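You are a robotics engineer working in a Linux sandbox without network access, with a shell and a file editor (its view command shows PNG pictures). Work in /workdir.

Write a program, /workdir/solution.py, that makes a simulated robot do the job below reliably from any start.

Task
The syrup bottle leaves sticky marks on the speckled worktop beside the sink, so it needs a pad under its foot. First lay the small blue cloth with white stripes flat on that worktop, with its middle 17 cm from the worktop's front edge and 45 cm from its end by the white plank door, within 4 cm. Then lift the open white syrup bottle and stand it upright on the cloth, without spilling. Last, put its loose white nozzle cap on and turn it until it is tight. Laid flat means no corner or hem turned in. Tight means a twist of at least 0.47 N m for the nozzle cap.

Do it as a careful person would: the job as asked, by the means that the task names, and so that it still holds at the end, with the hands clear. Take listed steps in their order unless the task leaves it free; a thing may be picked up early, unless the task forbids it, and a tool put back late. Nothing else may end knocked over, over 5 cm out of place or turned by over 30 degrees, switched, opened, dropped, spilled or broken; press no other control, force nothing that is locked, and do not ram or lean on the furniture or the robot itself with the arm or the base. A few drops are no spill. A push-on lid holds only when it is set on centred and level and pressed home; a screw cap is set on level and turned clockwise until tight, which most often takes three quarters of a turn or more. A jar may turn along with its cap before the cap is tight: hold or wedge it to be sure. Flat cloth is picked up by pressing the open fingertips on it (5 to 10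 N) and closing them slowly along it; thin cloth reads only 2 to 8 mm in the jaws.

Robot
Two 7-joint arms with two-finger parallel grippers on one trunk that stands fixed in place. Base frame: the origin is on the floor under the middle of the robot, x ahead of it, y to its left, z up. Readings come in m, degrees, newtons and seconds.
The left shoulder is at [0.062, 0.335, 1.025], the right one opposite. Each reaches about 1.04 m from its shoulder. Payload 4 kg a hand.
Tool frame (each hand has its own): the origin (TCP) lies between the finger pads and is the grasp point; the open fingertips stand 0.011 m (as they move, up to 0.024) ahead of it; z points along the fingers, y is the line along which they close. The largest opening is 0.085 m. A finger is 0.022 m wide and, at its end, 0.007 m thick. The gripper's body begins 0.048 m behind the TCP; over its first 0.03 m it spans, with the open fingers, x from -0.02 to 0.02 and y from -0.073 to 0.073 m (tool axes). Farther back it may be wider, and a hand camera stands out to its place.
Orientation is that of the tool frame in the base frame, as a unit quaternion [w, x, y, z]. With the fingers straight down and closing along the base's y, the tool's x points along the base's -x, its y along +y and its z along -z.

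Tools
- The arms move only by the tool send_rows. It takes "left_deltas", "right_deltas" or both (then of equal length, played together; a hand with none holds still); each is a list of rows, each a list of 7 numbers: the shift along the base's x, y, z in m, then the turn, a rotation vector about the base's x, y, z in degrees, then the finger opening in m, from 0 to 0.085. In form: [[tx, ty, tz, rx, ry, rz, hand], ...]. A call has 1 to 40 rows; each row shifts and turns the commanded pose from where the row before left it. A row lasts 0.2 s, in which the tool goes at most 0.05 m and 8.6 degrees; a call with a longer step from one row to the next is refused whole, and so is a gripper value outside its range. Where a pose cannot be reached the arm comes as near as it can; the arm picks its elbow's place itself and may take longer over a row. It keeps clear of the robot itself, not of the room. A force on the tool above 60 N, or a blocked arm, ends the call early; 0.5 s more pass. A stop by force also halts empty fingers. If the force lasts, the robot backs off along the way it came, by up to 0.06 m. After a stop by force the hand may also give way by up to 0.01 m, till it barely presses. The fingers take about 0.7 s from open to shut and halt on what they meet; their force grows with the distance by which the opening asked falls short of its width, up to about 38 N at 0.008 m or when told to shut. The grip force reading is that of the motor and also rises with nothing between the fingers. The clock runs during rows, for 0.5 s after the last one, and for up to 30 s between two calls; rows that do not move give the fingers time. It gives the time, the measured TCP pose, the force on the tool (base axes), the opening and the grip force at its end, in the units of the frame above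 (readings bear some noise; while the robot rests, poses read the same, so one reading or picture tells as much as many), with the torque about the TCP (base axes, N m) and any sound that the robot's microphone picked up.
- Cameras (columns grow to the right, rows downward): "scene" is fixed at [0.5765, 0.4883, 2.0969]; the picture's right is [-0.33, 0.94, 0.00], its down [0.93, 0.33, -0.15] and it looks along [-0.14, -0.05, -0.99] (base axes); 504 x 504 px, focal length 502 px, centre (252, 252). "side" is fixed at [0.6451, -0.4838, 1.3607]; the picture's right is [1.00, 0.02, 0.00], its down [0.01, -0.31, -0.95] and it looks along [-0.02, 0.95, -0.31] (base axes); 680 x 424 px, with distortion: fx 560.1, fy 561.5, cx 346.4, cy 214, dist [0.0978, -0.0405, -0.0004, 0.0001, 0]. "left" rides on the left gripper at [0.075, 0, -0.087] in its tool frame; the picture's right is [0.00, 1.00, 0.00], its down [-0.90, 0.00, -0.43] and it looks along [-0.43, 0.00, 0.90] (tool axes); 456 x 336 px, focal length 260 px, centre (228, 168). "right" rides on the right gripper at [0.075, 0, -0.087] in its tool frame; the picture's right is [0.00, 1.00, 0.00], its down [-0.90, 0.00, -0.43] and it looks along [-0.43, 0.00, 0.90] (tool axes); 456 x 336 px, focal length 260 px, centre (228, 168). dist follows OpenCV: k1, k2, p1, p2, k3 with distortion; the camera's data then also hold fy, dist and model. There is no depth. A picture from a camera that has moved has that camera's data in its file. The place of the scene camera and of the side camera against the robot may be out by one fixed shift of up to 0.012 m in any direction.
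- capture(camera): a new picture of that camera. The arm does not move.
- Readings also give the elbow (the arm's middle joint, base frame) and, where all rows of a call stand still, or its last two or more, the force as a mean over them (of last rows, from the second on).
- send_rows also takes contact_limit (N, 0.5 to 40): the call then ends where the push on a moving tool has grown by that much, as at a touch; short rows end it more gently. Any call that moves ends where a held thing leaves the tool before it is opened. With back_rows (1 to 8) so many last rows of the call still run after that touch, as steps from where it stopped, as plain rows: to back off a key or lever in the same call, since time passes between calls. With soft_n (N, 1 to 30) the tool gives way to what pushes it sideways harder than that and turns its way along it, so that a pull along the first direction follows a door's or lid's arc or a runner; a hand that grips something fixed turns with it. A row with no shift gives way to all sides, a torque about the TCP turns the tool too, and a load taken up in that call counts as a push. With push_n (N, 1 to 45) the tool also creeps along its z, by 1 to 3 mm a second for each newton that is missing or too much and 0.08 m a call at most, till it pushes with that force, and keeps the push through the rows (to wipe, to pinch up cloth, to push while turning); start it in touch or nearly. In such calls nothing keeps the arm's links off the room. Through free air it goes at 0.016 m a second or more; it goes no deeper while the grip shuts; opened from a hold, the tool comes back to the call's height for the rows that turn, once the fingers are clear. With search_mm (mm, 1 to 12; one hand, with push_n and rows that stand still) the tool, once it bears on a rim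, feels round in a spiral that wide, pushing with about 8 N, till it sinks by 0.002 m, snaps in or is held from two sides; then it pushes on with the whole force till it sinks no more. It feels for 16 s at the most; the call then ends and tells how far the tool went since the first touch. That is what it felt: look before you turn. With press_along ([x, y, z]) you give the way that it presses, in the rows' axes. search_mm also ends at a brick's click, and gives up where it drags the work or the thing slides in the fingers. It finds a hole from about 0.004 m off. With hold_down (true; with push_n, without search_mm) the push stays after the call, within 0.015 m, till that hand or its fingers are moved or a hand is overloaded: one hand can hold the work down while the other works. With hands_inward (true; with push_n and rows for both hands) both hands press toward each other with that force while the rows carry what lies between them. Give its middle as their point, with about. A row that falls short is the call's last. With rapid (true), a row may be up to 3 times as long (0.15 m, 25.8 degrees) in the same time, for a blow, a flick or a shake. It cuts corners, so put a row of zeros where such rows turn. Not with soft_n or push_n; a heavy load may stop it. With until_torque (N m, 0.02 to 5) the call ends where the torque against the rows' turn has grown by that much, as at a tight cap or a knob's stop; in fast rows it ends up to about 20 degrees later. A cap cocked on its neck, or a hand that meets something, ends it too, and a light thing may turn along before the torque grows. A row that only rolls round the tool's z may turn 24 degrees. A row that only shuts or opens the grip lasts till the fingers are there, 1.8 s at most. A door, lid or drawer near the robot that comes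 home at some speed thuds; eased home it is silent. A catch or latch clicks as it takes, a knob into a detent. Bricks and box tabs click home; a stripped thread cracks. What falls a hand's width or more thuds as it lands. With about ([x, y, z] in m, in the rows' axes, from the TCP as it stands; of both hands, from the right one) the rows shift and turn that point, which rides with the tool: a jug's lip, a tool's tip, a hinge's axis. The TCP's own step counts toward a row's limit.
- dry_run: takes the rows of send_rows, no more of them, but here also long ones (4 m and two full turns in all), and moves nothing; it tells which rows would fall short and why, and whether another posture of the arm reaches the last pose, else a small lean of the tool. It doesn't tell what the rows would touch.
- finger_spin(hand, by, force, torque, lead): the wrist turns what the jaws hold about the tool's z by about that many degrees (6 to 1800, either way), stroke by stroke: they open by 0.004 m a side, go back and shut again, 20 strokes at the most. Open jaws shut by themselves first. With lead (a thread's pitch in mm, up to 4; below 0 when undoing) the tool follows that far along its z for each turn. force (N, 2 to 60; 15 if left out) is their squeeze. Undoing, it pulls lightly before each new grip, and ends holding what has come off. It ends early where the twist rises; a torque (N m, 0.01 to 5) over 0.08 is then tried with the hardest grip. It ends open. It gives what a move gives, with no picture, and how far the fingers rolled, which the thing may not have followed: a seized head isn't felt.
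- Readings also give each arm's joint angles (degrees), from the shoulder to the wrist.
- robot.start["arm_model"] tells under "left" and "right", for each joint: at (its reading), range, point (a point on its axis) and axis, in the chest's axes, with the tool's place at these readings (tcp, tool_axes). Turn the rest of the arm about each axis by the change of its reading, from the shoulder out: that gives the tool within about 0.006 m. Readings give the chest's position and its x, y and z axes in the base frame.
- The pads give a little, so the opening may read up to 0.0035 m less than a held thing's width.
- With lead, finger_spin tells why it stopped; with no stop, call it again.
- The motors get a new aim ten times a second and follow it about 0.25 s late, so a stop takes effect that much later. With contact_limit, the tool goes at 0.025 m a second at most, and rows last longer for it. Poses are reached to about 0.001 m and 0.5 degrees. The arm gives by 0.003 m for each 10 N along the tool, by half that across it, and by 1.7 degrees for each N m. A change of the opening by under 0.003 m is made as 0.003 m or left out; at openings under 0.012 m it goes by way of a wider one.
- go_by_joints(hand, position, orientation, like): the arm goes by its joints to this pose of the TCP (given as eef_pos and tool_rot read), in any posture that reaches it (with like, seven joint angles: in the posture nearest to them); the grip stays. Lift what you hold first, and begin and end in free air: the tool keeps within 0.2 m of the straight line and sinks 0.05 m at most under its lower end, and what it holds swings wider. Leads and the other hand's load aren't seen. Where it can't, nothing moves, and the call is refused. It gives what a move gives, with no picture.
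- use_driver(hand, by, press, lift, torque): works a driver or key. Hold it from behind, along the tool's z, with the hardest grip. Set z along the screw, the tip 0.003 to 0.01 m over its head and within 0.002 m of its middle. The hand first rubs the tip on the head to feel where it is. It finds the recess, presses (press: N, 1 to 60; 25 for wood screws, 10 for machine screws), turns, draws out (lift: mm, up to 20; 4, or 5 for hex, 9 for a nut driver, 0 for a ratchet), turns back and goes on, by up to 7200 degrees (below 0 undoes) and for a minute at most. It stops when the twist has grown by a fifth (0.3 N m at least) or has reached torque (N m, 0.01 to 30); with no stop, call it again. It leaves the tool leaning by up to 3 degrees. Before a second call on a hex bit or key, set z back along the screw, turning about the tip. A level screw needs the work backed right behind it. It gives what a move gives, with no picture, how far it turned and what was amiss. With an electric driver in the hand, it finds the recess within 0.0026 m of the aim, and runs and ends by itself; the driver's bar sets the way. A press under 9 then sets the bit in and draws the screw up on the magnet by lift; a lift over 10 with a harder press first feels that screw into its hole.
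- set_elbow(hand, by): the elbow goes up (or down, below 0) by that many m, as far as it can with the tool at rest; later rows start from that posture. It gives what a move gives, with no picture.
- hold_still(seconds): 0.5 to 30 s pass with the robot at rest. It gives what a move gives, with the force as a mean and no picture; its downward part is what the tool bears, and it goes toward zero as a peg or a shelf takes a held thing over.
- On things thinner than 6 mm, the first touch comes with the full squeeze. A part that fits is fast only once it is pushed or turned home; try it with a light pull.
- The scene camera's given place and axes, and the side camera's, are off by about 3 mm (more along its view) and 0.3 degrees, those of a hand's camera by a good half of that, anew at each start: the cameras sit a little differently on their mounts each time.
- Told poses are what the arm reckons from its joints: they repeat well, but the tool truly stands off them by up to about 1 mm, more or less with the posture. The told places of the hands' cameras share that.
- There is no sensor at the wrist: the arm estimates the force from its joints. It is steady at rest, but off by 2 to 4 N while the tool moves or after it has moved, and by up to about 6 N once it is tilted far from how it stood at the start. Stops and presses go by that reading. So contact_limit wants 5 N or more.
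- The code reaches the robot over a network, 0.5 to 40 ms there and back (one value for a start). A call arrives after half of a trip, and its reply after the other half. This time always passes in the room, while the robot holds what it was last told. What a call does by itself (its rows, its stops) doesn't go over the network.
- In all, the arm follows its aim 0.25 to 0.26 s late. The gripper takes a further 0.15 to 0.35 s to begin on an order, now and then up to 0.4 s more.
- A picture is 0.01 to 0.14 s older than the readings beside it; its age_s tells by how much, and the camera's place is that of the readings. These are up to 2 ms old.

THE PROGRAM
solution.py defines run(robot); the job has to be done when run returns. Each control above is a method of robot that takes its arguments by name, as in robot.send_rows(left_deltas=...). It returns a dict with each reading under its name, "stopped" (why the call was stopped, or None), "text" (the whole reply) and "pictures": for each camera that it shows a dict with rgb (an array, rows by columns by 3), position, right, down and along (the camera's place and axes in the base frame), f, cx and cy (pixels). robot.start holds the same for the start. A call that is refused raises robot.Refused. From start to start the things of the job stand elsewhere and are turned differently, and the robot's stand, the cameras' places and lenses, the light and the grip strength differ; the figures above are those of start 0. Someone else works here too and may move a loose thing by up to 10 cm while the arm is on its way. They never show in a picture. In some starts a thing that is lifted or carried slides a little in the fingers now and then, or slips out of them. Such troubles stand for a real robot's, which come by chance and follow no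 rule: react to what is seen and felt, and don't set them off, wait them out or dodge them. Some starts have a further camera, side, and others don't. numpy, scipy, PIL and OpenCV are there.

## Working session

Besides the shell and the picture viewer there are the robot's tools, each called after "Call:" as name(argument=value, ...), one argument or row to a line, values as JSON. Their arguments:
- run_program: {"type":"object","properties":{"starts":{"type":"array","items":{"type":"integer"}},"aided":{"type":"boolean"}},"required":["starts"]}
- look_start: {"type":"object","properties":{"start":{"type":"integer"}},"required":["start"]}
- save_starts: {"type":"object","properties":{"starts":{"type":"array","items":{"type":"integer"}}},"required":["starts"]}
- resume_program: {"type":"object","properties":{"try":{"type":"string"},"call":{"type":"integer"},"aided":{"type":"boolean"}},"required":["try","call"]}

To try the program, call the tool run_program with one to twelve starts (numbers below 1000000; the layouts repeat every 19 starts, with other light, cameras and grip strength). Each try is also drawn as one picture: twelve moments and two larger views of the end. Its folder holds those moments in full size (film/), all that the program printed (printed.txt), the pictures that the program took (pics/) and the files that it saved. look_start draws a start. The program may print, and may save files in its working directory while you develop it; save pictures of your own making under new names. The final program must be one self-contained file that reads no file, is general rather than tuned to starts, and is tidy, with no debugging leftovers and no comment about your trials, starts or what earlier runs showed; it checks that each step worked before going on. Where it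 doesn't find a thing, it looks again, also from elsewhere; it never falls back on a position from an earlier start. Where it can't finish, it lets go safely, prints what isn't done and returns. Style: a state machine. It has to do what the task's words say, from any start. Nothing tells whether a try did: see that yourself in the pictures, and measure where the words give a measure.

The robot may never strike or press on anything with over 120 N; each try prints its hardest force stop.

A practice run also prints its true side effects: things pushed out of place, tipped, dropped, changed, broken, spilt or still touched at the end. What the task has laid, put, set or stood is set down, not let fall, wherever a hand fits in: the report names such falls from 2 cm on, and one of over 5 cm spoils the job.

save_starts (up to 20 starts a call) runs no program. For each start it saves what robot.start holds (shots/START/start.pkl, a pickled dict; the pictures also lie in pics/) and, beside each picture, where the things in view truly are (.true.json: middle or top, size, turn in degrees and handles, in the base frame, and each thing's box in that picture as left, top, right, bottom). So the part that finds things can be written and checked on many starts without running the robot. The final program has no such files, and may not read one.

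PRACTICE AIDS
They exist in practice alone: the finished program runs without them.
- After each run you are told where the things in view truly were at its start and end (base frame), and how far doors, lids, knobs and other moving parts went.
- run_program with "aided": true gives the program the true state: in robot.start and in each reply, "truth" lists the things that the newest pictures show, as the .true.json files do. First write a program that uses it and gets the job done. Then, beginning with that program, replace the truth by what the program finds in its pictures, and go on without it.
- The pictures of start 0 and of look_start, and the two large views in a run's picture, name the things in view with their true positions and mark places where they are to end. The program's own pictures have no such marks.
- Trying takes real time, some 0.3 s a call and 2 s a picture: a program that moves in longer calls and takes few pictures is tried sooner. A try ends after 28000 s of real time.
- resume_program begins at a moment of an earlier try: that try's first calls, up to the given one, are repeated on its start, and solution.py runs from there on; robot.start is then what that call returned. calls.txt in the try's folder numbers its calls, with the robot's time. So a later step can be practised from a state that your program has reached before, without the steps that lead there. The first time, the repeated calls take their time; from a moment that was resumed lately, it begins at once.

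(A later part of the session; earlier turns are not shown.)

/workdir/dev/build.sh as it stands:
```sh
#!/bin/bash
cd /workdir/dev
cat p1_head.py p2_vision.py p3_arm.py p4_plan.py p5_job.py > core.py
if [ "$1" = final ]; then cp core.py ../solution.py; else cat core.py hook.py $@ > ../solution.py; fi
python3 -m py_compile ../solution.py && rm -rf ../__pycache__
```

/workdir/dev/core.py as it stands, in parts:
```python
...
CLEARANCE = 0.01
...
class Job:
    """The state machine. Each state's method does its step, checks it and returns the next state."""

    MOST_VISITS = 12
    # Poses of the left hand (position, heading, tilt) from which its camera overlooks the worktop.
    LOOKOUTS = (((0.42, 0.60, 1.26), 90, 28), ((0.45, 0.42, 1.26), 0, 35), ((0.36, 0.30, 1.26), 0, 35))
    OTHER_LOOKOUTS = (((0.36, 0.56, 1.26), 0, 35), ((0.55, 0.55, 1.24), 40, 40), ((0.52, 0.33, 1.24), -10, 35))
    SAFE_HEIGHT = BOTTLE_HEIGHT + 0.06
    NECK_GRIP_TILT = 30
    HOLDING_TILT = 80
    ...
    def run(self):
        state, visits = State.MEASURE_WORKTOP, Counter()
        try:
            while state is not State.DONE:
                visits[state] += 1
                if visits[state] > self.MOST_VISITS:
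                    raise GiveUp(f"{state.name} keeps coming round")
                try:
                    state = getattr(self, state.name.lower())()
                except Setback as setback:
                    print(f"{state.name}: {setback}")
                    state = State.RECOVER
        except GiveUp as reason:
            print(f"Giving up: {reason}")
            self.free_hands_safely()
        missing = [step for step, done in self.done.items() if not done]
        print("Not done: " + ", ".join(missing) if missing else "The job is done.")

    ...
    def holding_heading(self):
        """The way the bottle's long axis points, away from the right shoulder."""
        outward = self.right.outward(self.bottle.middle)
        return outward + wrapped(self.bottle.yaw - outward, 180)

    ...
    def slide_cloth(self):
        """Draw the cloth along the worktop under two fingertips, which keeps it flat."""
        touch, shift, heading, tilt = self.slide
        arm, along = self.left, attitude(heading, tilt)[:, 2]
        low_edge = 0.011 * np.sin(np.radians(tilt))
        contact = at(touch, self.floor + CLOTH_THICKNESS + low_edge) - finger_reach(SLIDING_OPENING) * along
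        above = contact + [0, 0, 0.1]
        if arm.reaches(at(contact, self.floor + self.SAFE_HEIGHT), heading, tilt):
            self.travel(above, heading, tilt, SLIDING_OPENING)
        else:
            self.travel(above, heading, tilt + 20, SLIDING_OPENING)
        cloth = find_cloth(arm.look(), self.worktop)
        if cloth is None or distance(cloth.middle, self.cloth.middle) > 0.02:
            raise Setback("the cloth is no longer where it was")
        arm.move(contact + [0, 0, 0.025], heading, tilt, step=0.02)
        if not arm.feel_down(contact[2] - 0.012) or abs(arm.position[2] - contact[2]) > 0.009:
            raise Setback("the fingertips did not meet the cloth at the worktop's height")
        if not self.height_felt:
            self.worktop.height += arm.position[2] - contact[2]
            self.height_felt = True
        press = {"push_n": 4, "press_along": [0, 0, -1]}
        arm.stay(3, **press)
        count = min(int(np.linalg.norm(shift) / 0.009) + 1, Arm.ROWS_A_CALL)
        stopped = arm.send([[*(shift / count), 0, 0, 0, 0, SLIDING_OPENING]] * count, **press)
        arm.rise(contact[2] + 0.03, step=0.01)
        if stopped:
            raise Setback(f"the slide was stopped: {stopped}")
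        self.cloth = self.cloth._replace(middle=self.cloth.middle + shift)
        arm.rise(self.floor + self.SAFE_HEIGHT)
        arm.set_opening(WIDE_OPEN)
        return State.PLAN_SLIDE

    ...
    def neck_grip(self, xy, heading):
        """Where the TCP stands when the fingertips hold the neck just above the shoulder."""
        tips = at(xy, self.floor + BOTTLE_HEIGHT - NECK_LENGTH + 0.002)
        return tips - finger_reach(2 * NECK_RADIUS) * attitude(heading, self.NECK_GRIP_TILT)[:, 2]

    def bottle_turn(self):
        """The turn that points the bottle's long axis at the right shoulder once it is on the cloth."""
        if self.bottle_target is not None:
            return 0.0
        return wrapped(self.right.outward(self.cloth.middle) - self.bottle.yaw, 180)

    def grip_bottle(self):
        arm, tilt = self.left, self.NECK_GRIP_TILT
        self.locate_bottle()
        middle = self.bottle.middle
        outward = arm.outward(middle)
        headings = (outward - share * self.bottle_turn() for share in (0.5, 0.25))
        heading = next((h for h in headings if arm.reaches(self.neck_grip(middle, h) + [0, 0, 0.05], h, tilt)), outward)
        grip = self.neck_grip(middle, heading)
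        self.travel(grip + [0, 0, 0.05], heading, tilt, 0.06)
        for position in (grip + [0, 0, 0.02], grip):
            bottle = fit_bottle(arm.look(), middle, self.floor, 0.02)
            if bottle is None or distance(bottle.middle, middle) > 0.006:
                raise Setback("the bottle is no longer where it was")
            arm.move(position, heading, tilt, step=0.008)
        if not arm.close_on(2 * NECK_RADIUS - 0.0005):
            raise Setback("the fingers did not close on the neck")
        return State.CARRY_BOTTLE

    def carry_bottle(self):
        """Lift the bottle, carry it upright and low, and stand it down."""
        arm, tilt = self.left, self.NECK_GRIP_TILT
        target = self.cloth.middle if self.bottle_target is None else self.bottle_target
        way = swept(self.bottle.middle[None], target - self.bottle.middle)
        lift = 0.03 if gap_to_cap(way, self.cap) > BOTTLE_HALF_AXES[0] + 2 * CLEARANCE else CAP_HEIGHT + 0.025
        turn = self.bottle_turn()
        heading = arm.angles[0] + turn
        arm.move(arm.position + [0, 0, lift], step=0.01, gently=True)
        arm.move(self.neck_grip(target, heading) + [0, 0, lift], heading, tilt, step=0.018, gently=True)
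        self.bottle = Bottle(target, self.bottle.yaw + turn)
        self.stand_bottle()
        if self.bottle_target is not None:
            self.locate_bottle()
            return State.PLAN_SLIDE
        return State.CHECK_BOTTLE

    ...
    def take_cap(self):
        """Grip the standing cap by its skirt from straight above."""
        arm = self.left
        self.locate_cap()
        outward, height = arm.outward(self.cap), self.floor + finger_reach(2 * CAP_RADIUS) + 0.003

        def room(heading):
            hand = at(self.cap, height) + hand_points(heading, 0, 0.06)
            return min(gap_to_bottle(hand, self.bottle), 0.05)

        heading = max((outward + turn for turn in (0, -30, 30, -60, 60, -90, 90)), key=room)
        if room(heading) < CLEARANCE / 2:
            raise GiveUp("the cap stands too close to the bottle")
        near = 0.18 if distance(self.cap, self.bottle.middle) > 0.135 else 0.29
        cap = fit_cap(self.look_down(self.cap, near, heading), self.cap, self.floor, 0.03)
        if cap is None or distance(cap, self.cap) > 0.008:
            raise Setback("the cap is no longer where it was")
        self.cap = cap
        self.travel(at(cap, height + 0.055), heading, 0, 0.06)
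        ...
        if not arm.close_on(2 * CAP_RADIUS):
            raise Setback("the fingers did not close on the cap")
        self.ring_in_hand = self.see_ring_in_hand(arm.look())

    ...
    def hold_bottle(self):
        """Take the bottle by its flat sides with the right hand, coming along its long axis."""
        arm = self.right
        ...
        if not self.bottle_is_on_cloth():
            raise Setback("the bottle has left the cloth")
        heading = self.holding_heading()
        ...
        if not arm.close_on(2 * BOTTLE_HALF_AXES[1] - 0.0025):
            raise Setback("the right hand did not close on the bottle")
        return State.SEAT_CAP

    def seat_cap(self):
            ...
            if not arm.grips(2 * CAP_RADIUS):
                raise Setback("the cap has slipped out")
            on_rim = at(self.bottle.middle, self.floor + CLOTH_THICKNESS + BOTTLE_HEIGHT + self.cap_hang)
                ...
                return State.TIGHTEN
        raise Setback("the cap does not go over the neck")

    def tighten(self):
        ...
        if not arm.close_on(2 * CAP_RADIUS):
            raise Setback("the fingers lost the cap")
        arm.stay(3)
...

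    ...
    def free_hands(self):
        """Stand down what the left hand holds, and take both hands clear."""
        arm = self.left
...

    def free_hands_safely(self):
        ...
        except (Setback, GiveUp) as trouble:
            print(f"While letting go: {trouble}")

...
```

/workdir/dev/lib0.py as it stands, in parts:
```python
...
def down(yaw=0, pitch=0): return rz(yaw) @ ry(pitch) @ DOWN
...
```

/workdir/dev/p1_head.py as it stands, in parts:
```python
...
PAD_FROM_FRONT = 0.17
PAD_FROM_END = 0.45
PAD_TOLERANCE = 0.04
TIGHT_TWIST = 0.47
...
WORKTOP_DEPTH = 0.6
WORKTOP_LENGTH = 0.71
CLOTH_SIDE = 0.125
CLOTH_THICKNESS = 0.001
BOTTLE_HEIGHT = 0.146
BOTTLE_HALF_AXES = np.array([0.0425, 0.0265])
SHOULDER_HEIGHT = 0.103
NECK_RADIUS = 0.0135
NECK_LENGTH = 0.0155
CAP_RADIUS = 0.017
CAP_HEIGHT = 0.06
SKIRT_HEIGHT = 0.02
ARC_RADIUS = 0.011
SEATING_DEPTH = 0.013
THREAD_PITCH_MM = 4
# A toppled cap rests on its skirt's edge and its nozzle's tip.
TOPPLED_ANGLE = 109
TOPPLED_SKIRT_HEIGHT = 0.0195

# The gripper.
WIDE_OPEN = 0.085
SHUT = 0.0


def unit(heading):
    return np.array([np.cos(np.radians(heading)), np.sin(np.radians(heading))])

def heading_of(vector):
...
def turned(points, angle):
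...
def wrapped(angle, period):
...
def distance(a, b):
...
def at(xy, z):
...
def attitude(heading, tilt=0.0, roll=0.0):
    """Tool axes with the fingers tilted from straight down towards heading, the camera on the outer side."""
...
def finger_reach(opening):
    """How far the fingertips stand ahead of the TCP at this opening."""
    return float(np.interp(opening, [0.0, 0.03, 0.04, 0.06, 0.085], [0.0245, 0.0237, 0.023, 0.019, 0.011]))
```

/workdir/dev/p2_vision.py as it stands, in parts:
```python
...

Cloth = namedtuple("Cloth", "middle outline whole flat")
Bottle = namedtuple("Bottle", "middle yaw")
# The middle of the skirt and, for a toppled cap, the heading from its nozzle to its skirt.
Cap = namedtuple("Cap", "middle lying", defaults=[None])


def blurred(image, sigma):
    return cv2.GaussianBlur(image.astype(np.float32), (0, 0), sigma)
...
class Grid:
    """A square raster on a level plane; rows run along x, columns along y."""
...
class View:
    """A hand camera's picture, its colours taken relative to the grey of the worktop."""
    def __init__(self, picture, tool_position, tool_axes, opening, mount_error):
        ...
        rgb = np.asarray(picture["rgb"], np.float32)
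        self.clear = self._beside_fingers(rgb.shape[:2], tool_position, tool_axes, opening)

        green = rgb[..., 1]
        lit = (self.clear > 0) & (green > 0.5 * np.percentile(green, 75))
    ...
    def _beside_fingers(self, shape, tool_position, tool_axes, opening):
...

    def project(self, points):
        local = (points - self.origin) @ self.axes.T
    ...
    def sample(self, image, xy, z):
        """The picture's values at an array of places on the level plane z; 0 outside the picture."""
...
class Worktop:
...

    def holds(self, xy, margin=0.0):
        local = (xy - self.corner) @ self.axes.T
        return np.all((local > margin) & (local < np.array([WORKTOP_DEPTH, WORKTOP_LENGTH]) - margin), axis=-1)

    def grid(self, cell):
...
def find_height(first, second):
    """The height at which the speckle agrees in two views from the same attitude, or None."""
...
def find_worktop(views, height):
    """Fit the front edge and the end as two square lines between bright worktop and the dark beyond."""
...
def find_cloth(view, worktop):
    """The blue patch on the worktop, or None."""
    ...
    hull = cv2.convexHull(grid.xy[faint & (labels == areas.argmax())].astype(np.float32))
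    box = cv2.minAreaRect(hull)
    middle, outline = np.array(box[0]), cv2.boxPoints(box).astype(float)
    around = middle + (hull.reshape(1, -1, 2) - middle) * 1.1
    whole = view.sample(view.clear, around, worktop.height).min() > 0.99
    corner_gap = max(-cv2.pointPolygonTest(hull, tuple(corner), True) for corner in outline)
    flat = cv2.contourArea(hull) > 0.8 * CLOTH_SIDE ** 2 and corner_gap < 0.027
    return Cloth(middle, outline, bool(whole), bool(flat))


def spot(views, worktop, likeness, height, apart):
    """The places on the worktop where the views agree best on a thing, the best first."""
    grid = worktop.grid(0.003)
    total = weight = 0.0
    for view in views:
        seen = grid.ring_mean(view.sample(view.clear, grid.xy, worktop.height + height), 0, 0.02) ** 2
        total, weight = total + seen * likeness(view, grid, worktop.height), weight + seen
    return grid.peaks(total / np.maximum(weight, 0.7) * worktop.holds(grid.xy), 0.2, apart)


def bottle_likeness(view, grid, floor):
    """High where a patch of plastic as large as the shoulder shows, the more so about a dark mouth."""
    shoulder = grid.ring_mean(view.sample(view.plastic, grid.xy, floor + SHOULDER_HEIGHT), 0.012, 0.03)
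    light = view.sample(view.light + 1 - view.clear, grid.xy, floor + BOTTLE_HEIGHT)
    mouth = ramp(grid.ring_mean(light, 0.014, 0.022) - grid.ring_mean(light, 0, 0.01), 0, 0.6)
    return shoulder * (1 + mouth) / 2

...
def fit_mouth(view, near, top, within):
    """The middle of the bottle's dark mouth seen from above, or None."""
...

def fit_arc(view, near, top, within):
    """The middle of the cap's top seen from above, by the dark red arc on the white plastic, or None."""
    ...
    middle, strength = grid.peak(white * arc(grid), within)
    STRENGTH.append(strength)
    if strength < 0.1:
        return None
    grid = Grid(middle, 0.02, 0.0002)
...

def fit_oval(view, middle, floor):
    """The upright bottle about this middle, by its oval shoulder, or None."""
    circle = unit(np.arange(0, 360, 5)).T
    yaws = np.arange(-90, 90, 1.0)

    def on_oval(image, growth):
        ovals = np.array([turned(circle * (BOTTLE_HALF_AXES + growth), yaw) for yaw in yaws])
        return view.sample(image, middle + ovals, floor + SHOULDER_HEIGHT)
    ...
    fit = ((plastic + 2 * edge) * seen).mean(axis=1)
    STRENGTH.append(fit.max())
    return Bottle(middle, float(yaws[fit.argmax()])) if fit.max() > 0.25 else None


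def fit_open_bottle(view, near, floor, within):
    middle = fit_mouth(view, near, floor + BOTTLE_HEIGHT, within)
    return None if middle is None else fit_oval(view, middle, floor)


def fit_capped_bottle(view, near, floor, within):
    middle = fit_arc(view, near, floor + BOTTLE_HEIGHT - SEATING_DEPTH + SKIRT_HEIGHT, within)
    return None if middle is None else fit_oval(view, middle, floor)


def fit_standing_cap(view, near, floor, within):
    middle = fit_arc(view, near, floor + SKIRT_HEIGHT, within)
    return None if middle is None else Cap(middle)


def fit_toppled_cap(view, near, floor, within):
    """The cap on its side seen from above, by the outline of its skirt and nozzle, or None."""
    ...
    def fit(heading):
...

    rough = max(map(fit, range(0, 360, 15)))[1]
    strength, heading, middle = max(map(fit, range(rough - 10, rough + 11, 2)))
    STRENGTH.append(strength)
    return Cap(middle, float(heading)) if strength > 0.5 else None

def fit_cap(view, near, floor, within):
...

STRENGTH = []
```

View /tmp/m.png

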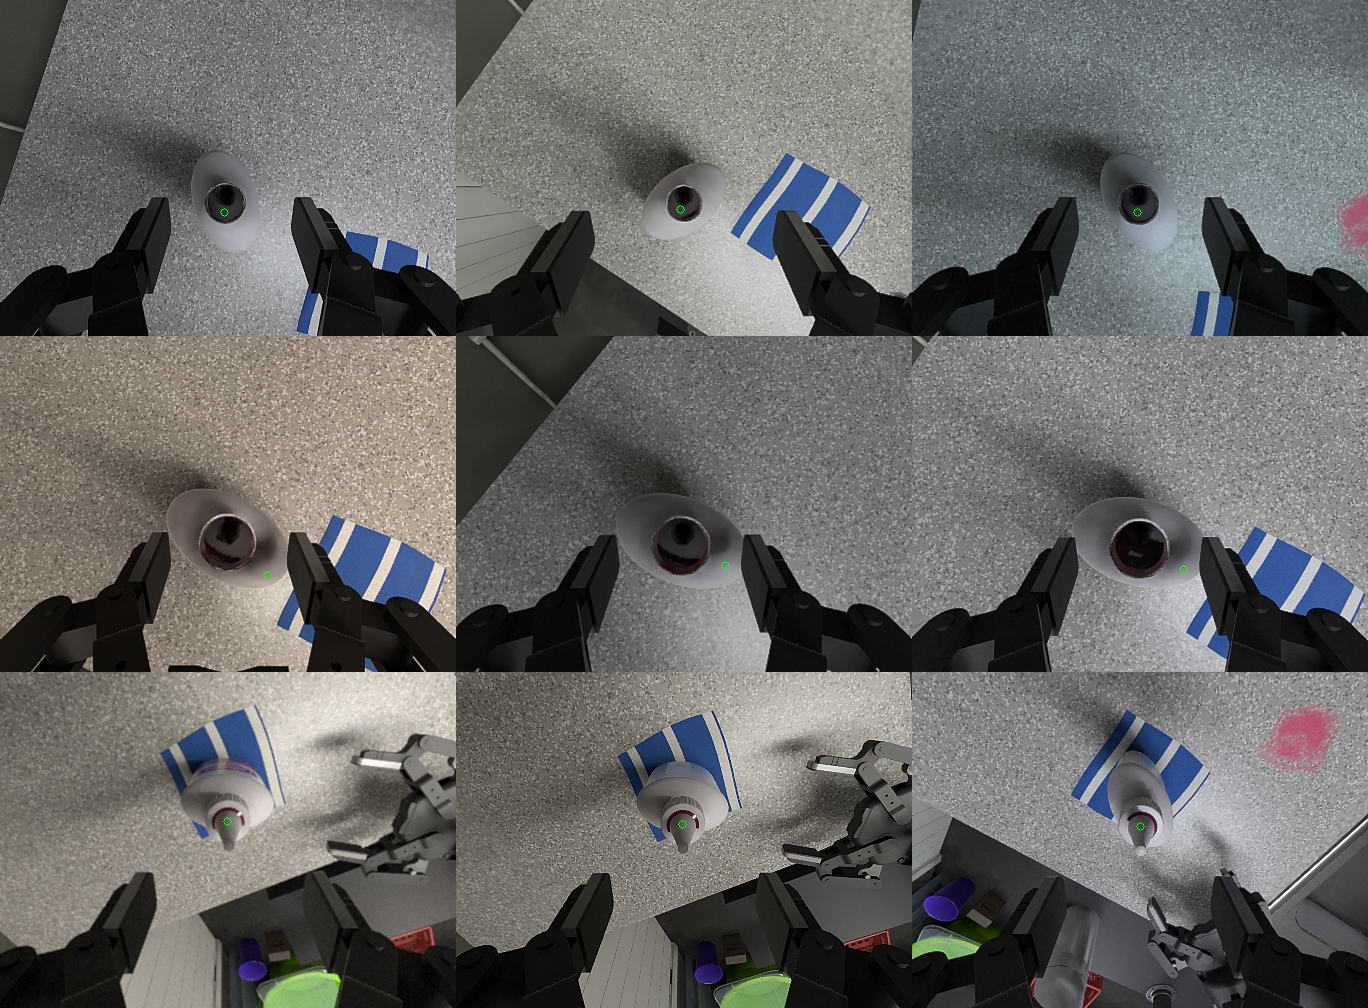

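```bash
cd /workdir/dev; mkdir -p old; cp p*.py old/
python3 - <<'E'
s=open('p2_vision.py').read()
s=s.replace("    STRENGTH.append(strength)\n","").replace("    STRENGTH.append(fit.max())\n","").replace("\nSTRENGTH = []\n","\n\n")
s=s.replace('Cloth = namedtuple("Cloth", "middle outline whole flat")','Cloth = namedtuple("Cloth", "middle yaw whole flat")')
s=s.replace('Bottle = namedtuple("Bottle", "middle yaw")','Bottle = namedtuple("Bottle", "middle yaw capped", defaults=[False])')
s=s.replace('''    def project(self, points):''','''    def hide(self, bottle, floor):
        """Leave the bottle out of the search for other things."""
        self.open = np.ones_like(self.clear)
        if bottle is not None:
            oval = bottle.middle + turned(CIRCLE * (BOTTLE_HALF_AXES + 0.002), bottle.yaw)
            neck = bottle.middle + CIRCLE * (CAP_RADIUS + 0.002)
            levels = ((oval, 0.0), (oval, SHOULDER_HEIGHT), (neck, BOTTLE_HEIGHT))
            pixels = self.project(np.array([at(xy, floor + z) for outline, z in levels for xy in outline]))
            cv2.fillConvexPoly(self.open, cv2.convexHull(np.clip(pixels, -5000, 5000).astype(np.int32)), 0.0)
        self.plastic = self.plastic * self.open
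        return self

    def project(self, points):''')
s=s.replace('''        self.clear = self._beside_fingers(rgb.shape[:2], tool_position, tool_axes, opening)
''','''        self.clear = self._beside_fingers(rgb.shape[:2], tool_position, tool_axes, opening)
        self.unhidden = np.ones_like(self.clear)
''')
s=s.replace("        self.open = np.ones_like(self.clear)\n","").replace("self.open,","self.unhidden,").replace("self.plastic = self.plastic * self.open","self.plastic *= self.unhidden")
s=s.replace('''def blurred(image''','''CIRCLE = unit(np.arange(0, 360, 5)).T


def blurred(image''').replace('defaults=[None])\n\n\nCIRCLE','defaults=[None])\n\nCIRCLE')
s=s.replace("    circle = unit(np.arange(0, 360, 5)).T\n","").replace("turned(circle *","turned(CIRCLE *")
s=s.replace('''    def holds(self, xy, margin=0.0):
        local = (xy - self.corner) @ self.axes.T
        return np.all((local > margin) & (local < np.array([WORKTOP_DEPTH, WORKTOP_LENGTH]) - margin), axis=-1)
''','''    def holds(self, xy):
        local = (xy - self.corner) @ self.axes.T
        return np.all((local > 0) & (local < [WORKTOP_DEPTH, WORKTOP_LENGTH]), axis=-1)

    def gap_to_walls(self, points):
        """The least distance from the points to the walls behind the worktop and at its end."""
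        from_front, from_end = self.axes @ (points[:, :2] - self.corner).T
        return min(WORKTOP_DEPTH - from_front.max(), from_end.min())
''')
i=s.index("    box = cv2.minAreaRect(hull)"); j=s.index("def spot(")
s=s[:i]+'''    box = cv2.minAreaRect(hull)
    middle, corners = np.array(box[0]), cv2.boxPoints(box).astype(float)
    around = middle + (hull.reshape(1, -1, 2) - middle) * 1.1
    whole = view.sample(view.clear, around, worktop.height).min() > 0.99
    in_sight = view.sample(view.unhidden, (middle + 0.85 * (corners - middle))[None], worktop.height)[0] > 0.5
    corner_gaps = np.array([-cv2.pointPolygonTest(hull, tuple(corner), True) for corner in corners])
    flat = min(box[1]) > 0.82 * CLOTH_SIDE and np.all(corner_gaps[in_sight] < 0.027)
    return Cloth(middle, box[2], bool(whole), bool(flat))


def shows_cloth(view, cloth, floor):
    """Whether the blue in a close view lies just where the cloth is thought to be."""
    grid = Grid(cloth.middle, 0.12, 0.003)
    blue = view.sample(view.blue, grid.xy, floor) > 0.15
    beyond_hem = np.abs(turned(grid.xy - cloth.middle, -cloth.yaw)).max(axis=-1) - CLOTH_SIDE / 2
    inside = (beyond_hem < -0.005) & (view.sample(view.clear, grid.xy, floor) > 0.99)
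    return blue[inside].sum() > 0.5 * inside.sum() and blue[beyond_hem > 0.015].sum() < 0.05 * inside.sum()


def shows_cap(view, cap, floor):
    """Whether a close view shows plastic where the cap's skirt is thought to be."""
    return view.sample(view.plastic, Grid(cap.middle, 0.01, 0.001).xy, floor + SKIRT_HEIGHT).mean() > 0.35


'''+s[j:]
s=s.replace('''def fit_arc(view, near, top, within):''','''def fit_arc(view, near, top, within, least):''').replace("    if strength < 0.1:\n","    if strength < least:\n")
s=s.replace('''def fit_oval(view, middle, floor):
    """The upright bottle about this middle, by its oval shoulder, or None."""
''','''def fit_oval(view, middle, floor, capped):
    """The upright bottle about this middle, by its oval shoulder, or None."""
    if middle is None:
        return None
''').replace("Bottle(middle, float(yaws[fit.argmax()])) if fit.max() > 0.25","Bottle(middle, float(yaws[fit.argmax()]), capped) if fit.max() > 0.3")
i=s.index("def fit_open_bottle"); j=s.index("def fit_toppled_cap")
s=s[:i]+'''def fit_open_bottle(view, near, floor, within):
    return fit_oval(view, fit_mouth(view, near, floor + BOTTLE_HEIGHT, within), floor, False)


def fit_capped_bottle(view, near, floor, within):
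    top = floor + BOTTLE_HEIGHT - SEATING_DEPTH + SKIRT_HEIGHT
    return fit_oval(view, fit_arc(view, near, top, within, 0.27), floor, True)


def fit_standing_cap(view, near, floor, within):
    middle = fit_arc(view, near, floor + SKIRT_HEIGHT, within, 0.15)
    return None if middle is None else Cap(middle)


'''+s[j:]
s=s.replace("if strength > 0.5 else None","if strength > 0.55 else None")
s=s.replace("range(0, 360, 15)))[1]","range(0, 360, 20)))[1]").replace("range(rough - 10, rough + 11, 2)","range(rough - 12, rough + 13, 3)")
open('p2_vision.py','w').write(s.rstrip()+"\n\n\n")

s=open('p1_head.py').read()
s=s.replace("WORKTOP_LENGTH = 0.71","WORKTOP_LENGTH = 0.72")
s=s.replace("NECK_RADIUS = 0.0135\n","NECK_RADIUS = 0.0135\n").replace("CAP_RADIUS = 0.017\n","CAP_RADIUS = 0.017\nCAP_WIDTH = 2 * CAP_RADIUS\n")
s=s.replace("# A toppled cap rests on its skirt's edge and its nozzle's tip.\nTOPPLED_ANGLE = 109\n","# A toppled cap rests on its skirt's edge and its nozzle's tip.\n")
s=s.replace("WIDE_OPEN = 0.085\nSHUT = 0.0\n","WIDE_OPEN = 0.085\nAJAR = 0.06\nSHUT = 0.0\nFINGER_WIDTH = 0.022\nCLEARANCE = 0.01\n")
s=s.replace('''    return float(np.interp(opening, [0.0, 0.03, 0.04, 0.06, 0.085], [0.0245, 0.0237, 0.023, 0.019, 0.011]))
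''','''    return float(np.interp(opening, [0.0, 0.03, 0.04, 0.06, 0.085], [0.0245, 0.0237, 0.023, 0.019, 0.011]))


def fingertips_at(xy, z, heading, tilt, opening):
    """Where the TCP stands when the fingertips are over xy with their lowest edge at the height z."""
    tips = at(xy, z + FINGER_WIDTH / 2 * abs(np.sin(np.radians(tilt))))
    return tips - finger_reach(opening) * attitude(heading, tilt)[:, 2]
''')
open('p1_head.py','w').write(s)
E
cat > p3_arm.py <<'E'
# ---------------------------------------------------------------- arms

class Setback(Exception):
    """A step did not work out; the job goes on from a fresh look."""


class GiveUp(Exception):
    """The job cannot be finished."""


class Rig:
    """The robot and its newest readings."""

    def __init__(self, robot):
        self.robot = robot
        self.reading = robot.start

    def call(self, control, **arguments):
        try:
            self.reading = getattr(self.robot, control)(**arguments)
        except self.robot.Refused as refusal:
            raise Setback(f"{control} was refused: {refusal}")
        return self.reading


class Arm:
    """One arm with its gripper and camera."""

    ROWS_A_CALL = 40
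    TOUCH = 5.0

    def __init__(self, rig, side):
        self.rig, self.side = rig, side
        self.asked_opening = WIDE_OPEN
        self.mount_error = np.zeros(3)
        self.safe_height = self.position[2]
        start = rig.reading
        model = start["arm_model"][side]
        shoulder, elbow, wrist = (np.array(model["point"][joint]) for joint in (1, 3, 5))
        self.shoulder = np.array(start["chest position"]) + shoulder @ np.array(start["chest axes"])
        self.span = distance(shoulder, elbow) + distance(elbow, wrist)
        self.hand_length = distance(wrist, model["tcp"])
        self.camera = self.axes.T @ (np.array(start["pictures"][side]["position"]) - self.position)

    def _read(self, name):
        return self.rig.reading[f"{self.side}_{name}"]

    @property
    def position(self):
        return np.array(self._read("eef_pos"))

    @property
    def axes(self):
        return Rotation.from_quat(np.roll(self._read("tool_rot"), -1)).as_matrix()

    @property
    def angles(self):
        """Heading, tilt and roll."""
        heading, pitch, roll = Rotation.from_matrix(self.axes).as_euler("ZYX", degrees=True)
        return np.array([self.in_range(heading), -pitch, wrapped(roll - 180, 360)])

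    @property
    def joints(self):
        return list(self._read("joint angles"))

    @property
    def opening(self):
        return self._read("gripper_width")

    @property
    def twist(self):
        """The torque on the tool about the upright."""
        return self._read("ft_torque")[2]

    @staticmethod
    def in_range(heading):
        """The same heading, counted so that no turn leads through the place where the wrist runs out of turn."""
        return wrapped(heading - 10, 360) + 10

    def grips(self, width):
        return self.asked_opening == SHUT and abs(self.opening - width) < 0.003

    def outward(self, xy):
        """The heading from the shoulder to a place."""
        return heading_of(xy[:2] - self.shoulder[:2])

    def reaches(self, position, heading, tilt):
        wrist = position - self.hand_length * attitude(heading, tilt)[:, 2]
        return 0.38 * self.span < distance(wrist, self.shoulder) < 0.955 * self.span

    def tilt_to_reach(self, position, heading, tilt):
        """The tilt nearest to the given one with which the hand reaches a pose."""
        tilts = (tilt + more for more in (0, 10, -10, 20, -20, 30, -30, 40))
        return next((t for t in tilts if self.reaches(position, heading, t)), tilt)

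    def look(self):
        picture = self.rig.robot.capture(camera=self.side)["pictures"][self.side]
        return View(picture, self.position, self.axes, self.opening, self.mount_error)

    def send(self, rows, **options):
        """Play the rows; returns why they were stopped, or None."""
        for first in range(0, len(rows), self.ROWS_A_CALL):
            part = np.array(rows[first:first + self.ROWS_A_CALL], float).tolist()
            stopped = self.rig.call("send_rows", **{f"{self.side}_deltas": part}, **options)["stopped"]
            if stopped:
                return stopped
        return None

    def _rows_to(self, position, heading, tilt, step, gently):
        start, axes = self.angles, self.axes
        turn = np.zeros(3) if heading is None else np.array([self.in_range(heading), tilt, 0.0]) - start
        shift = position - self.position
        count = max(np.linalg.norm(shift) / step, np.linalg.norm(turn) / (4.0 if gently else 6.0))
        shares = np.linspace(0, 1, int(count * (1.5 if gently else 1.0)) + 2)
        if gently:
            shares = shares ** 2 * (3 - 2 * shares)
        rows = []
        for before, share in zip(shares, shares[1:]):
            new_axes = attitude(*(start + share * turn))
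            rotation = Rotation.from_matrix(new_axes @ axes.T).as_rotvec(degrees=True)
            rows.append([*(shift * (share - before)), *rotation, self.asked_opening])
            axes = new_axes
        return rows

    def move(self, position, heading=None, tilt=0.0, opening=None, step=0.04, gently=False, **options):
        """Go straight to a pose through free air; without a heading the attitude stays."""
        if opening is not None:
            self.asked_opening = opening
        stopped = self.send(self._rows_to(position, heading, tilt, step, gently), **options)
        if stopped or distance(self.position, position) > 0.008:
            raise Setback(f"the {self.side} hand did not get through: {stopped or 'out of reach'}")

    def move_by_joints(self, position, axes, posture):
        orientation = np.roll(Rotation.from_matrix(axes).as_quat(), 1).tolist()
        reply = self.rig.call("go_by_joints", hand=self.side, position=position.tolist(), orientation=orientation,
                              like=posture)
        if distance(self.position, position) > 0.02:
            raise Setback(f"the {self.side} hand did not get through: {reply['stopped']}")

    def settle(self, position, heading):
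        """Take out what is left of the error at a pose that matters."""
        if distance(self.position, position) > 0.0004:
            self.move(position, heading)

    def rise(self, z=None, step=0.02):
        """Go straight up to the height z, or to the height that is clear of all things."""
        position = at(self.position, z or self.safe_height)
        if self.position[2] < position[2] - 0.002:
            heading, tilt, _ = self.angles
            self.move(position, heading, self.tilt_to_reach(position, heading, tilt), step=step)

    def travel(self, position, heading, tilt=0.0, opening=None):
        """Go to a pose by a way that passes over all things."""
        if distance(self.position[:2], position[:2]) > 0.015:
            self.rise()
            if position[2] < self.safe_height - 0.002:
                above = at(position, self.safe_height)
                self.move(above, heading, self.tilt_to_reach(above, heading, tilt), opening)
        self.move(position, heading, tilt, opening)

    def feel_down(self, expected, beyond):
        """Sink slowly till something is met, at most so far beyond the expected height; tells whether it was.

        The force reading wavers, so a touch above the expected height counts only once it repeats.
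        """
        for _ in range(6):
            start = self.position[2]
            rows = self._rows_to(at(self.position, expected - beyond), None, 0.0, 0.004, False)
            if not self.send(rows, contact_limit=self.TOUCH):
                return False
            if self.position[2] < expected + 0.0015 or start - self.position[2] < 0.001:
                break
        return True

    def stay(self, rows=3, **options):
        return self.send([[0, 0, 0, 0, 0, 0, self.asked_opening]] * rows, **options)

    def set_opening(self, opening):
        self.asked_opening = opening
        self.stay(1)

    def close_on(self, width):
        """Shut on a thing of this width, slowly for the last of the way; tells whether it is held."""
        gaps = [gap for gap in (0.016, 0.012, 0.008, 0.004, 0.0) if width + gap < self.opening + 0.002]
        self.send([[0, 0, 0, 0, 0, 0, width + gap] for gap in gaps])
        self.set_opening(SHUT)
        return self.grips(width)

    def spin(self, degrees, **options):
        """Turn what the fingers hold, stroke by stroke; returns how far they rolled."""
        reply = self.rig.call("finger_spin", hand=self.side, by=float(degrees), **options)
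        self.asked_opening = SHUT if self._read("grasp_force") > 5 else self.opening
        return abs(reply["fingers rolled"])

    def let_go(self):
        """Open a little, go up clear of all things and open fully."""
        self.set_opening(AJAR)
        self.rise()
        self.set_opening(WIDE_OPEN)


E
cat > p4_plan.py <<'E'
# ---------------------------------------------------------------- room to move

Slide = namedtuple("Slide", "touch shift heading tilt")


def box_points(x_range, y_range):
    xs, ys = (np.linspace(low, high, int((high - low) / 0.012) + 2) for low, high in (x_range, y_range))
    return np.stack(np.meshgrid(xs, ys), -1).reshape(-1, 2)


def hand_points(position, heading, tilt):
    """Points all over the half open gripper, its camera and the wrist."""
    tip, wide = finger_reach(AJAR), AJAR / 2
    boxes = [((-0.011, 0.011), (-wide - 0.01, wide + 0.01), (tip, -0.015)),
             ((-0.02, 0.02), (-wide - 0.03, wide + 0.03), (-0.02, -0.05, -0.08)),
             ((-0.038, 0.038), (-0.038, 0.038), (-0.085, -0.12, -0.16, -0.2, -0.24, -0.28)),
             ((0.03, 0.095), (-0.02, 0.02), (-0.068, -0.105)),
             ((-0.065, -0.03), (-0.018, 0.018), (-0.11, -0.15))]
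    points = [(x, y, z) for x_range, y_range, levels in boxes for x, y in box_points(x_range, y_range) for z in levels]
    return position + np.array(points) @ attitude(heading, tilt).T


def cloth_points(cloth):
    half = CLOTH_SIDE / 2 + 0.002
    return cloth.middle + turned(box_points((-half, half), (-half, half)), cloth.yaw)


def swept(points, shift):
    """The ground that the points pass over in a level shift."""
    shares = np.linspace(0, 1, int(np.linalg.norm(shift) / 0.01) + 2)
    return np.vstack([np.atleast_2d(points)[:, :2] + share * shift for share in shares])


def gap_to_place(points, place):
    return float(np.min(np.linalg.norm(points[:, :2] - place, axis=1), initial=np.inf))


def gap_to_bottle(points, bottle):
    """The least level distance from the points to the bottle's oval."""
    local = turned(np.atleast_2d(points)[:, :2] - bottle.middle, -bottle.yaw) + 1e-9
    radius = np.linalg.norm(local, axis=1)
    return float(np.min(radius - radius / np.linalg.norm(local / BOTTLE_HALF_AXES, axis=1), initial=np.inf))


# ---------------------------------------------------------------- the scene

class Scene:
    """What is known of the worktop and the things on it, found with one hand's camera."""

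    # Poses of that hand (position, heading, tilt) from which its camera overlooks the worktop.
    LOOKOUTS = (((0.42, 0.60, 1.26), 90, 28), ((0.45, 0.42, 1.26), 0, 35), ((0.36, 0.30, 1.26), 0, 35))
    OTHER_LOOKOUTS = (((0.36, 0.56, 1.26), 0, 35), ((0.55, 0.55, 1.24), 40, 40), ((0.52, 0.33, 1.24), -10, 35))
    SEARCH_RADIUS = 0.11

    def __init__(self, arm):
        self.arm = arm
        self.overview = []
        self.worktop = self.cloth = self.bottle = self.cap = None
        self.cap_may_be_on = False

    @property
    def floor(self):
        return self.worktop.height

    @property
    def goal(self):
        return self.worktop.place(PAD_FROM_FRONT, PAD_FROM_END)

    def cloth_is_in_place(self):
        return distance(self.cloth.middle, self.goal) < 0.55 * PAD_TOLERANCE

    def bottle_is_on_cloth(self):
        return distance(self.bottle.middle, self.cloth.middle) < 0.018

    def set_worktop(self, worktop):
        self.worktop = worktop
        self.arm.safe_height = self.floor + BOTTLE_HEIGHT + 0.07

    def expect_cap_on(self):
        self.cap_may_be_on = True
        self.arm.safe_height = self.floor + BOTTLE_HEIGHT + CAP_HEIGHT + 0.03

    # ---- looking

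    def views_from(self, lookouts):
        self.arm.rise()
        views = []
        for position, heading, tilt in lookouts:
            self.arm.move(np.array(position), heading, tilt)
            views.append(self.arm.look())
        return views

    def pose_to_look_down(self, xy, height, heading=None):
        """The pose that has the camera straight above a place, the hand tilted as far as its reach asks."""
        heading = self.arm.outward(xy) if heading is None else heading
        for tilt in (12, 20, 30, 40, 50, 60):
            position = at(xy, self.floor + height) - attitude(heading, tilt) @ self.arm.camera
            if self.arm.reaches(position, heading, tilt):
                break
        return position, heading, tilt

    def look_down(self, xy, height, heading=None):
        self.arm.travel(*self.pose_to_look_down(xy, height, heading))
        return self.arm.look()

    def measure_worktop(self):
        self.overview = self.views_from(self.LOOKOUTS)
        height = find_height(*self.overview[1:])
        worktop = height and find_worktop(self.overview, height)
        if not worktop:
            self.overview += self.views_from(self.OTHER_LOOKOUTS)
            height = height or find_height(self.overview[1], self.overview[3])
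            worktop = height and find_worktop(self.overview, height)
        if not worktop:
            raise GiveUp("the worktop's edges are not to be seen")
        self.set_worktop(worktop)

    def guesses(self, thing, spot_in):
        """Places to look for a thing: where it was seen last, then what ever wider looks suggest."""
        yield from spot_in(self.overview) if thing is None else [thing.middle]
        for lookouts in (self.LOOKOUTS, self.OTHER_LOOKOUTS):
            yield from spot_in(self.views_from(lookouts))

    def spot_cloth(self, views):
        found = [cloth for cloth in (find_cloth(view, self.worktop) for view in views) if cloth]
        return [cloth.middle for cloth in sorted(found, key=lambda cloth: not cloth.whole)[:1]]

    def spot_bottle(self, views):
        return spot(views, self.worktop, bottle_likeness, SHOULDER_HEIGHT, 0.07)

    def spot_cap(self, views):
        views = [view.hide(self.bottle, self.floor) for view in views]
        beside_bottle = [self.bottle.middle + 0.07 * unit(self.bottle.yaw + side) for side in (90, -90)]
        return spot(views, self.worktop, cap_likeness, SKIRT_HEIGHT, 0.04) + beside_bottle

    def locate_cloth(self):
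        for guess in self.guesses(self.cloth, self.spot_cloth):
            whole = None
            for height in (0.34, 0.37, 0.32, 0.4):
                cloth = find_cloth(self.look_down(guess, height).hide(self.bottle, self.floor), self.worktop)
                if cloth is None:
                    break
                if cloth.whole and distance(cloth.middle, guess) < 0.04:
                    whole = cloth
                    if cloth.flat:
                        break
                guess = cloth.middle
            if whole:
                self.cloth = whole
                return
        raise GiveUp("the cloth is not to be seen")

    def locate_bottle(self, heading=None):
        capped = self.cap_may_be_on and not self.arm.grips(CAP_WIDTH)
        for guess in self.guesses(self.bottle, self.spot_bottle):
            for _ in range(4):
                view = self.look_down(guess, BOTTLE_HEIGHT + (0.2 if capped else 0.17), heading)
                search = (view, guess, self.floor, self.SEARCH_RADIUS)
                bottle = (capped and fit_capped_bottle(*search)) or fit_open_bottle(*search)
                if bottle is None:
                    break
                if distance(bottle.middle, guess) < 0.008:
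                    self.bottle = bottle
                    return
                guess = bottle.middle
        raise GiveUp("the bottle is not to be seen standing")

    def locate_cap(self):
        for guess in self.guesses(self.cap, self.spot_cap):
            for _ in range(3):
                view = self.look_down(guess, 0.31).hide(self.bottle, self.floor)
                cap = fit_cap(view, guess, self.floor, self.SEARCH_RADIUS)
                if cap is None:
                    break
                if distance(cap.middle, guess) < 0.015:
                    self.cap = cap
                    return
                guess = cap.middle
        raise GiveUp("the cap is not to be seen")

    def true_camera(self):
        """Find how far the camera sits off its given place, by the bottle's mouth seen from two sides."""
        self.arm.mount_error = np.zeros(3)
        seen = []
        for turn in (80, -80):
            self.locate_bottle(self.arm.outward(self.bottle.middle) + turn)
            seen.append((self.bottle.middle, self.arm.axes[:2, :2]))
        (first, first_axes), (second, second_axes) = seen
        error = np.linalg.solve(first_axes - second_axes, second - first)
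        if np.linalg.norm(error) > 0.008:
            raise Setback("the bottle has moved between two looks")
        self.arm.mount_error = at(error, 0.0)
        self.bottle = self.bottle._replace(middle=second + second_axes @ error)

    # ---- room

    def low_parts(self, position, heading, tilt):
        """The parts of the hand that could meet the bottle."""
        hand = hand_points(position, heading, tilt)
        return hand[hand[:, 2] < self.floor + BOTTLE_HEIGHT + CLEARANCE]

    def has_room(self, position, heading, tilt):
        """Whether the hand reaches a pose and is clear of the bottle and the walls there."""
        return (self.arm.reaches(position, heading, tilt)
                and gap_to_bottle(self.low_parts(position, heading, tilt), self.bottle) > CLEARANCE
                and self.worktop.gap_to_walls(hand_points(position, heading, tilt)) > CLEARANCE)

    def places_near(self, xy):
        """Places on the front part of the worktop, the nearest first."""
        local = box_points((0.09, 0.38), (0.14, WORKTOP_LENGTH - 0.07))
        return sorted((self.worktop.place(*point) for point in local), key=lambda place: distance(place, xy))

    def cap_is_in_the_way(self, cap, margin=0.0):
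        """Whether a cap there hinders standing the bottle on the cloth, or being taken afterwards."""
        way = swept(self.bottle.middle, self.goal - self.bottle.middle)
        return gap_to_place(way, cap) < 0.07 + margin or distance(cap, self.goal) < 0.12 + margin

    def places_for_cap(self):
        cloth_way = swept(cloth_points(self.cloth), self.goal - self.cloth.middle)
        return (place for place in self.places_near(self.cap.middle)
                if gap_to_place(cloth_way, place) > 0.06 and distance(place, self.bottle.middle) > 0.15
                and not self.cap_is_in_the_way(place, 0.03))

    def places_for_bottle(self):
        start, cap = self.bottle.middle, self.cap.middle
        cloth_way = swept(cloth_points(self.cloth), self.goal - self.cloth.middle)
        return (place for place in self.places_near(start)
                if gap_to_place(cloth_way, place) > 0.08 and distance(place, cap) > 0.18
                and distance(place, start) > 0.04
                and gap_to_place(swept(start, place - start), cap) > min(distance(start, cap) - 0.002, 0.1))

    def slides(self):
        """Ways to draw the cloth to the goal by its leading half that keep clear of the bottle, the plainest first."""
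        offsets = [np.zeros(2)] + [radius * unit(angle) for radius in (0.007, 0.014) for angle in range(0, 360, 45)]
        for offset in offsets:
            shift = self.goal + offset - self.cloth.middle
            if gap_to_bottle(swept(cloth_points(self.cloth), shift), self.bottle) < CLEARANCE:
                continue
            touch = self.cloth.middle + 0.033 * unit(heading_of(shift))
            outward = self.arm.outward(touch)
            square = outward + wrapped(heading_of(shift) - outward, 180)
            for heading in (square, square - 25, square + 25):
                tilt = self.arm.tilt_to_reach(at(touch, self.floor + 0.1), heading, 0)
                pose = (fingertips_at(touch, self.floor, heading, tilt, AJAR), heading, tilt)
                if self.has_room(*pose) and gap_to_bottle(swept(self.low_parts(*pose), shift), self.bottle) > CLEARANCE:
                    yield Slide(touch, shift, heading, tilt)


def first(options, what):
    for option in options:
        return option
    raise GiveUp(f"there is no {what}")


E
cat > p5_job.py <<'E'
# ---------------------------------------------------------------- the job

class State(Enum):
    MEASURE_WORKTOP = auto()
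    FIND_THINGS = auto()
    FEEL_WORKTOP = auto()
    CHOOSE_STEP = auto()
    SLIDE_CLOTH = auto()
    GRIP_BOTTLE = auto()
    CARRY_BOTTLE = auto()
    CHECK_BOTTLE = auto()
    GRIP_CAP = auto()
    SET_CAP_ON = auto()
    HOLD_BOTTLE = auto()
    SEAT_CAP = auto()
    TIGHTEN = auto()
    LET_GO = auto()
    FINAL_CHECK = auto()
    CLEAR_BOTTLE = auto()
    CLEAR_CAP = auto()
    STAND_CAP_UP = auto()
    TURN_TOPPLED_CAP = auto()
    UNDO_CAP = auto()
    RECOVER = auto()
    DONE = auto()


class Load(Enum):
    """What the left hand has closed on."""
    NOTHING = auto()
    BOTTLE = auto()
    UPRIGHT_CAP = auto()
    TOPPLED_CAP = auto()


class Job:
    """The state machine. Each state's method does its step, checks it and returns the next state."""

    MOST_VISITS = 16
    RIGHT_HAND_PARK = np.array([0.38, -0.15, 1.2])
    CARRYING_HEIGHT = 0.03
    HOLDING_TILT = 80
    # The TCP's height over the foot of the upright cap that it holds.
    CAP_HANG = finger_reach(CAP_WIDTH) + 0.003
    # The hand's tilts before and after it tips a toppled cap upright.
    TIPPING_TILTS = (60, -38)

    def __init__(self, robot):
        rig = Rig(robot)
        self.left, self.right = Arm(rig, "left"), Arm(rig, "right")
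        self.scene = Scene(self.left)
        self.load = Load.NOTHING
        self.slide = self.bottle_aside = self.right_park = None
        self.right_way_back = []
        self.rim_touch = None
        self.seating_tries = self.cap_turn = 0
        self.height_felt = self.camera_trued = False
        self.cloth_laid = self.bottle_stood = self.cap_tight = False

    def run(self):
        state, visits = State.MEASURE_WORKTOP, Counter()
        try:
            while state is not State.DONE:
                visits[state] += 1
                if visits[state] > self.MOST_VISITS:
                    raise GiveUp(f"{state.name} keeps coming round")
                try:
                    state = getattr(self, state.name.lower())()
                except Setback as setback:
                    print(f"{state.name}: {setback}")
                    state = State.RECOVER
        except GiveUp as reason:
            print(f"Giving up: {reason}")
            try:
                self.free_hands()
            except (Setback, GiveUp) as trouble:
                print(f"While letting go: {trouble}")
        steps = {"laying the cloth": self.cloth_laid, "standing the bottle on it": self.bottle_stood,
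                 "tightening the cap": self.cap_tight}
        missing = [step for step, done in steps.items() if not done]
        print("Not done: " + ", ".join(missing) if missing else "The job is done.")

    @property
    def floor(self):
        return self.scene.floor

    # ---- taking stock

    def measure_worktop(self):
        self.right.move(self.RIGHT_HAND_PARK)
        self.right_park = (self.right.position, self.right.axes, self.right.joints)
        self.scene.measure_worktop()
        return State.FIND_THINGS

    def find_things(self):
        self.scene.locate_bottle()
        if self.scene.bottle.capped:
            return State.HOLD_BOTTLE
        self.cap_turn, self.cap_tight = 0, False
        self.scene.locate_cap()
        return State.CHOOSE_STEP if self.height_felt else State.FEEL_WORKTOP

    def feel_worktop(self):
        """Touch the worktop, since the grips need its height more exactly than the pictures give it."""
        arm, scene = self.left, self.scene
        poses = ((fingertips_at(place, self.floor, 0, 0, AJAR), arm.outward(place), 0)
                 for place in scene.places_near(scene.goal)
                 if distance(place, scene.cap.middle) > 0.1 and distance(place, scene.bottle.middle) > 0.12)
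        contact, heading, _ = first((pose for pose in poses if scene.has_room(*pose)), "free spot on the worktop")
        arm.travel(contact + [0, 0, 0.03], heading, 0, AJAR)
        if not arm.feel_down(contact[2] - 0.02, 0.0) or arm.position[2] > contact[2] + 0.02:
            raise Setback("the fingertips did not meet the worktop")
        height = self.floor + arm.position[2] - contact[2]
        scene.set_worktop(find_worktop(scene.overview, height) or scene.worktop)
        scene.worktop.height, self.height_felt = height, True
        arm.let_go()
        return State.CHOOSE_STEP

    def check_cloth(self):
        scene = self.scene
        scene.locate_cloth()
        self.cloth_laid = scene.cloth.flat and scene.cloth_is_in_place()
        self.bottle_stood = scene.bottle_is_on_cloth()

    def choose_step(self):
        """Go on with the first step that is still open, or with what is in its way."""
        scene = self.scene
        self.bottle_aside = None
        self.check_cloth()
        if scene.cap.lying is not None:
            return State.STAND_CAP_UP
        if not scene.cloth_is_in_place():
            return self.choose_slide()
        if not self.cloth_laid:
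            raise GiveUp("the cloth does not lie flat")
        if self.bottle_stood:
            return State.CHECK_BOTTLE
        return State.CLEAR_CAP if scene.cap_is_in_the_way(scene.cap.middle) else State.GRIP_BOTTLE

    def choose_slide(self):
        scene, in_the_way = self.scene, State.CLEAR_BOTTLE
        for self.slide in scene.slides():
            ground = swept(cloth_points(scene.cloth), self.slide.shift)
            if gap_to_place(ground, scene.cap.middle) > CAP_RADIUS + CLEARANCE:
                return State.SLIDE_CLOTH
            in_the_way = State.CLEAR_CAP
        return in_the_way

    # ---- the cloth

    def slide_cloth(self):
        """Draw the cloth along the worktop under two fingertips, which keeps it flat."""
        arm, scene = self.left, self.scene
        touch, shift, heading, tilt = self.slide
        contact = fingertips_at(touch, self.floor + CLOTH_THICKNESS, heading, tilt, AJAR)
        for height in (0.09, 0.02):
            arm.travel(contact + [0, 0, height], heading, tilt, AJAR)
            if not shows_cloth(arm.look(), scene.cloth, self.floor):
                raise Setback("the cloth is no longer where it was")
        if not arm.feel_down(contact[2], 0.008) or arm.position[2] > contact[2] + 0.008:
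            raise Setback("the fingertips did not meet the cloth")
        press = {"push_n": 4, "press_along": [0, 0, -1]}
        arm.stay(3, **press)
        count = min(int(np.linalg.norm(shift) / 0.009) + 1, Arm.ROWS_A_CALL)
        stopped = arm.send([[*(shift / count), 0, 0, 0, 0, AJAR]] * count, **press)
        arm.rise(contact[2] + 0.03, step=0.01)
        if stopped:
            raise Setback(f"the slide was stopped: {stopped}")
        scene.cloth = scene.cloth._replace(middle=scene.cloth.middle + shift)
        arm.let_go()
        return State.CHOOSE_STEP

    # ---- the bottle

    def neck_grip(self, xy, heading, tilt):
        """Where the TCP stands when the fingertips hold the neck just above the shoulder."""
        return fingertips_at(xy, self.floor + BOTTLE_HEIGHT - NECK_LENGTH - 0.0035, heading, tilt, 2 * NECK_RADIUS)

    def bottle_turn(self):
        """The turn that points the bottle's long axis at the right shoulder once it is on the cloth."""
        if self.bottle_aside is not None:
            return 0.0
        return wrapped(self.right.outward(self.scene.cloth.middle) - self.scene.bottle.yaw, 180)

    def neck_poses(self):
        arm, scene = self.left, self.scene
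        outward, turn = arm.outward(scene.bottle.middle), self.bottle_turn()
        for tilt in (30, 40, 50):
            for heading in (outward - turn / 2, outward - turn / 4, outward, outward + 30):
                grip = self.neck_grip(scene.bottle.middle, heading, tilt)
                if (arm.reaches(grip + [0, 0, 0.05], heading, tilt)
                        and scene.worktop.gap_to_walls(hand_points(grip, heading, tilt)) > 0):
                    yield grip, heading, tilt

    def grip_bottle(self):
        arm, scene = self.left, self.scene
        expected = scene.bottle.middle
        scene.locate_bottle()
        if distance(scene.bottle.middle, expected) > 0.02:
            return State.CHOOSE_STEP
        grip, heading, tilt = first(self.neck_poses(), "way to the bottle's neck")
        arm.travel(grip + [0, 0, 0.05], heading, tilt, AJAR)
        for position in (grip + [0, 0, 0.02], grip):
            mouth = fit_mouth(arm.look(), scene.bottle.middle, self.floor + BOTTLE_HEIGHT, 0.02)
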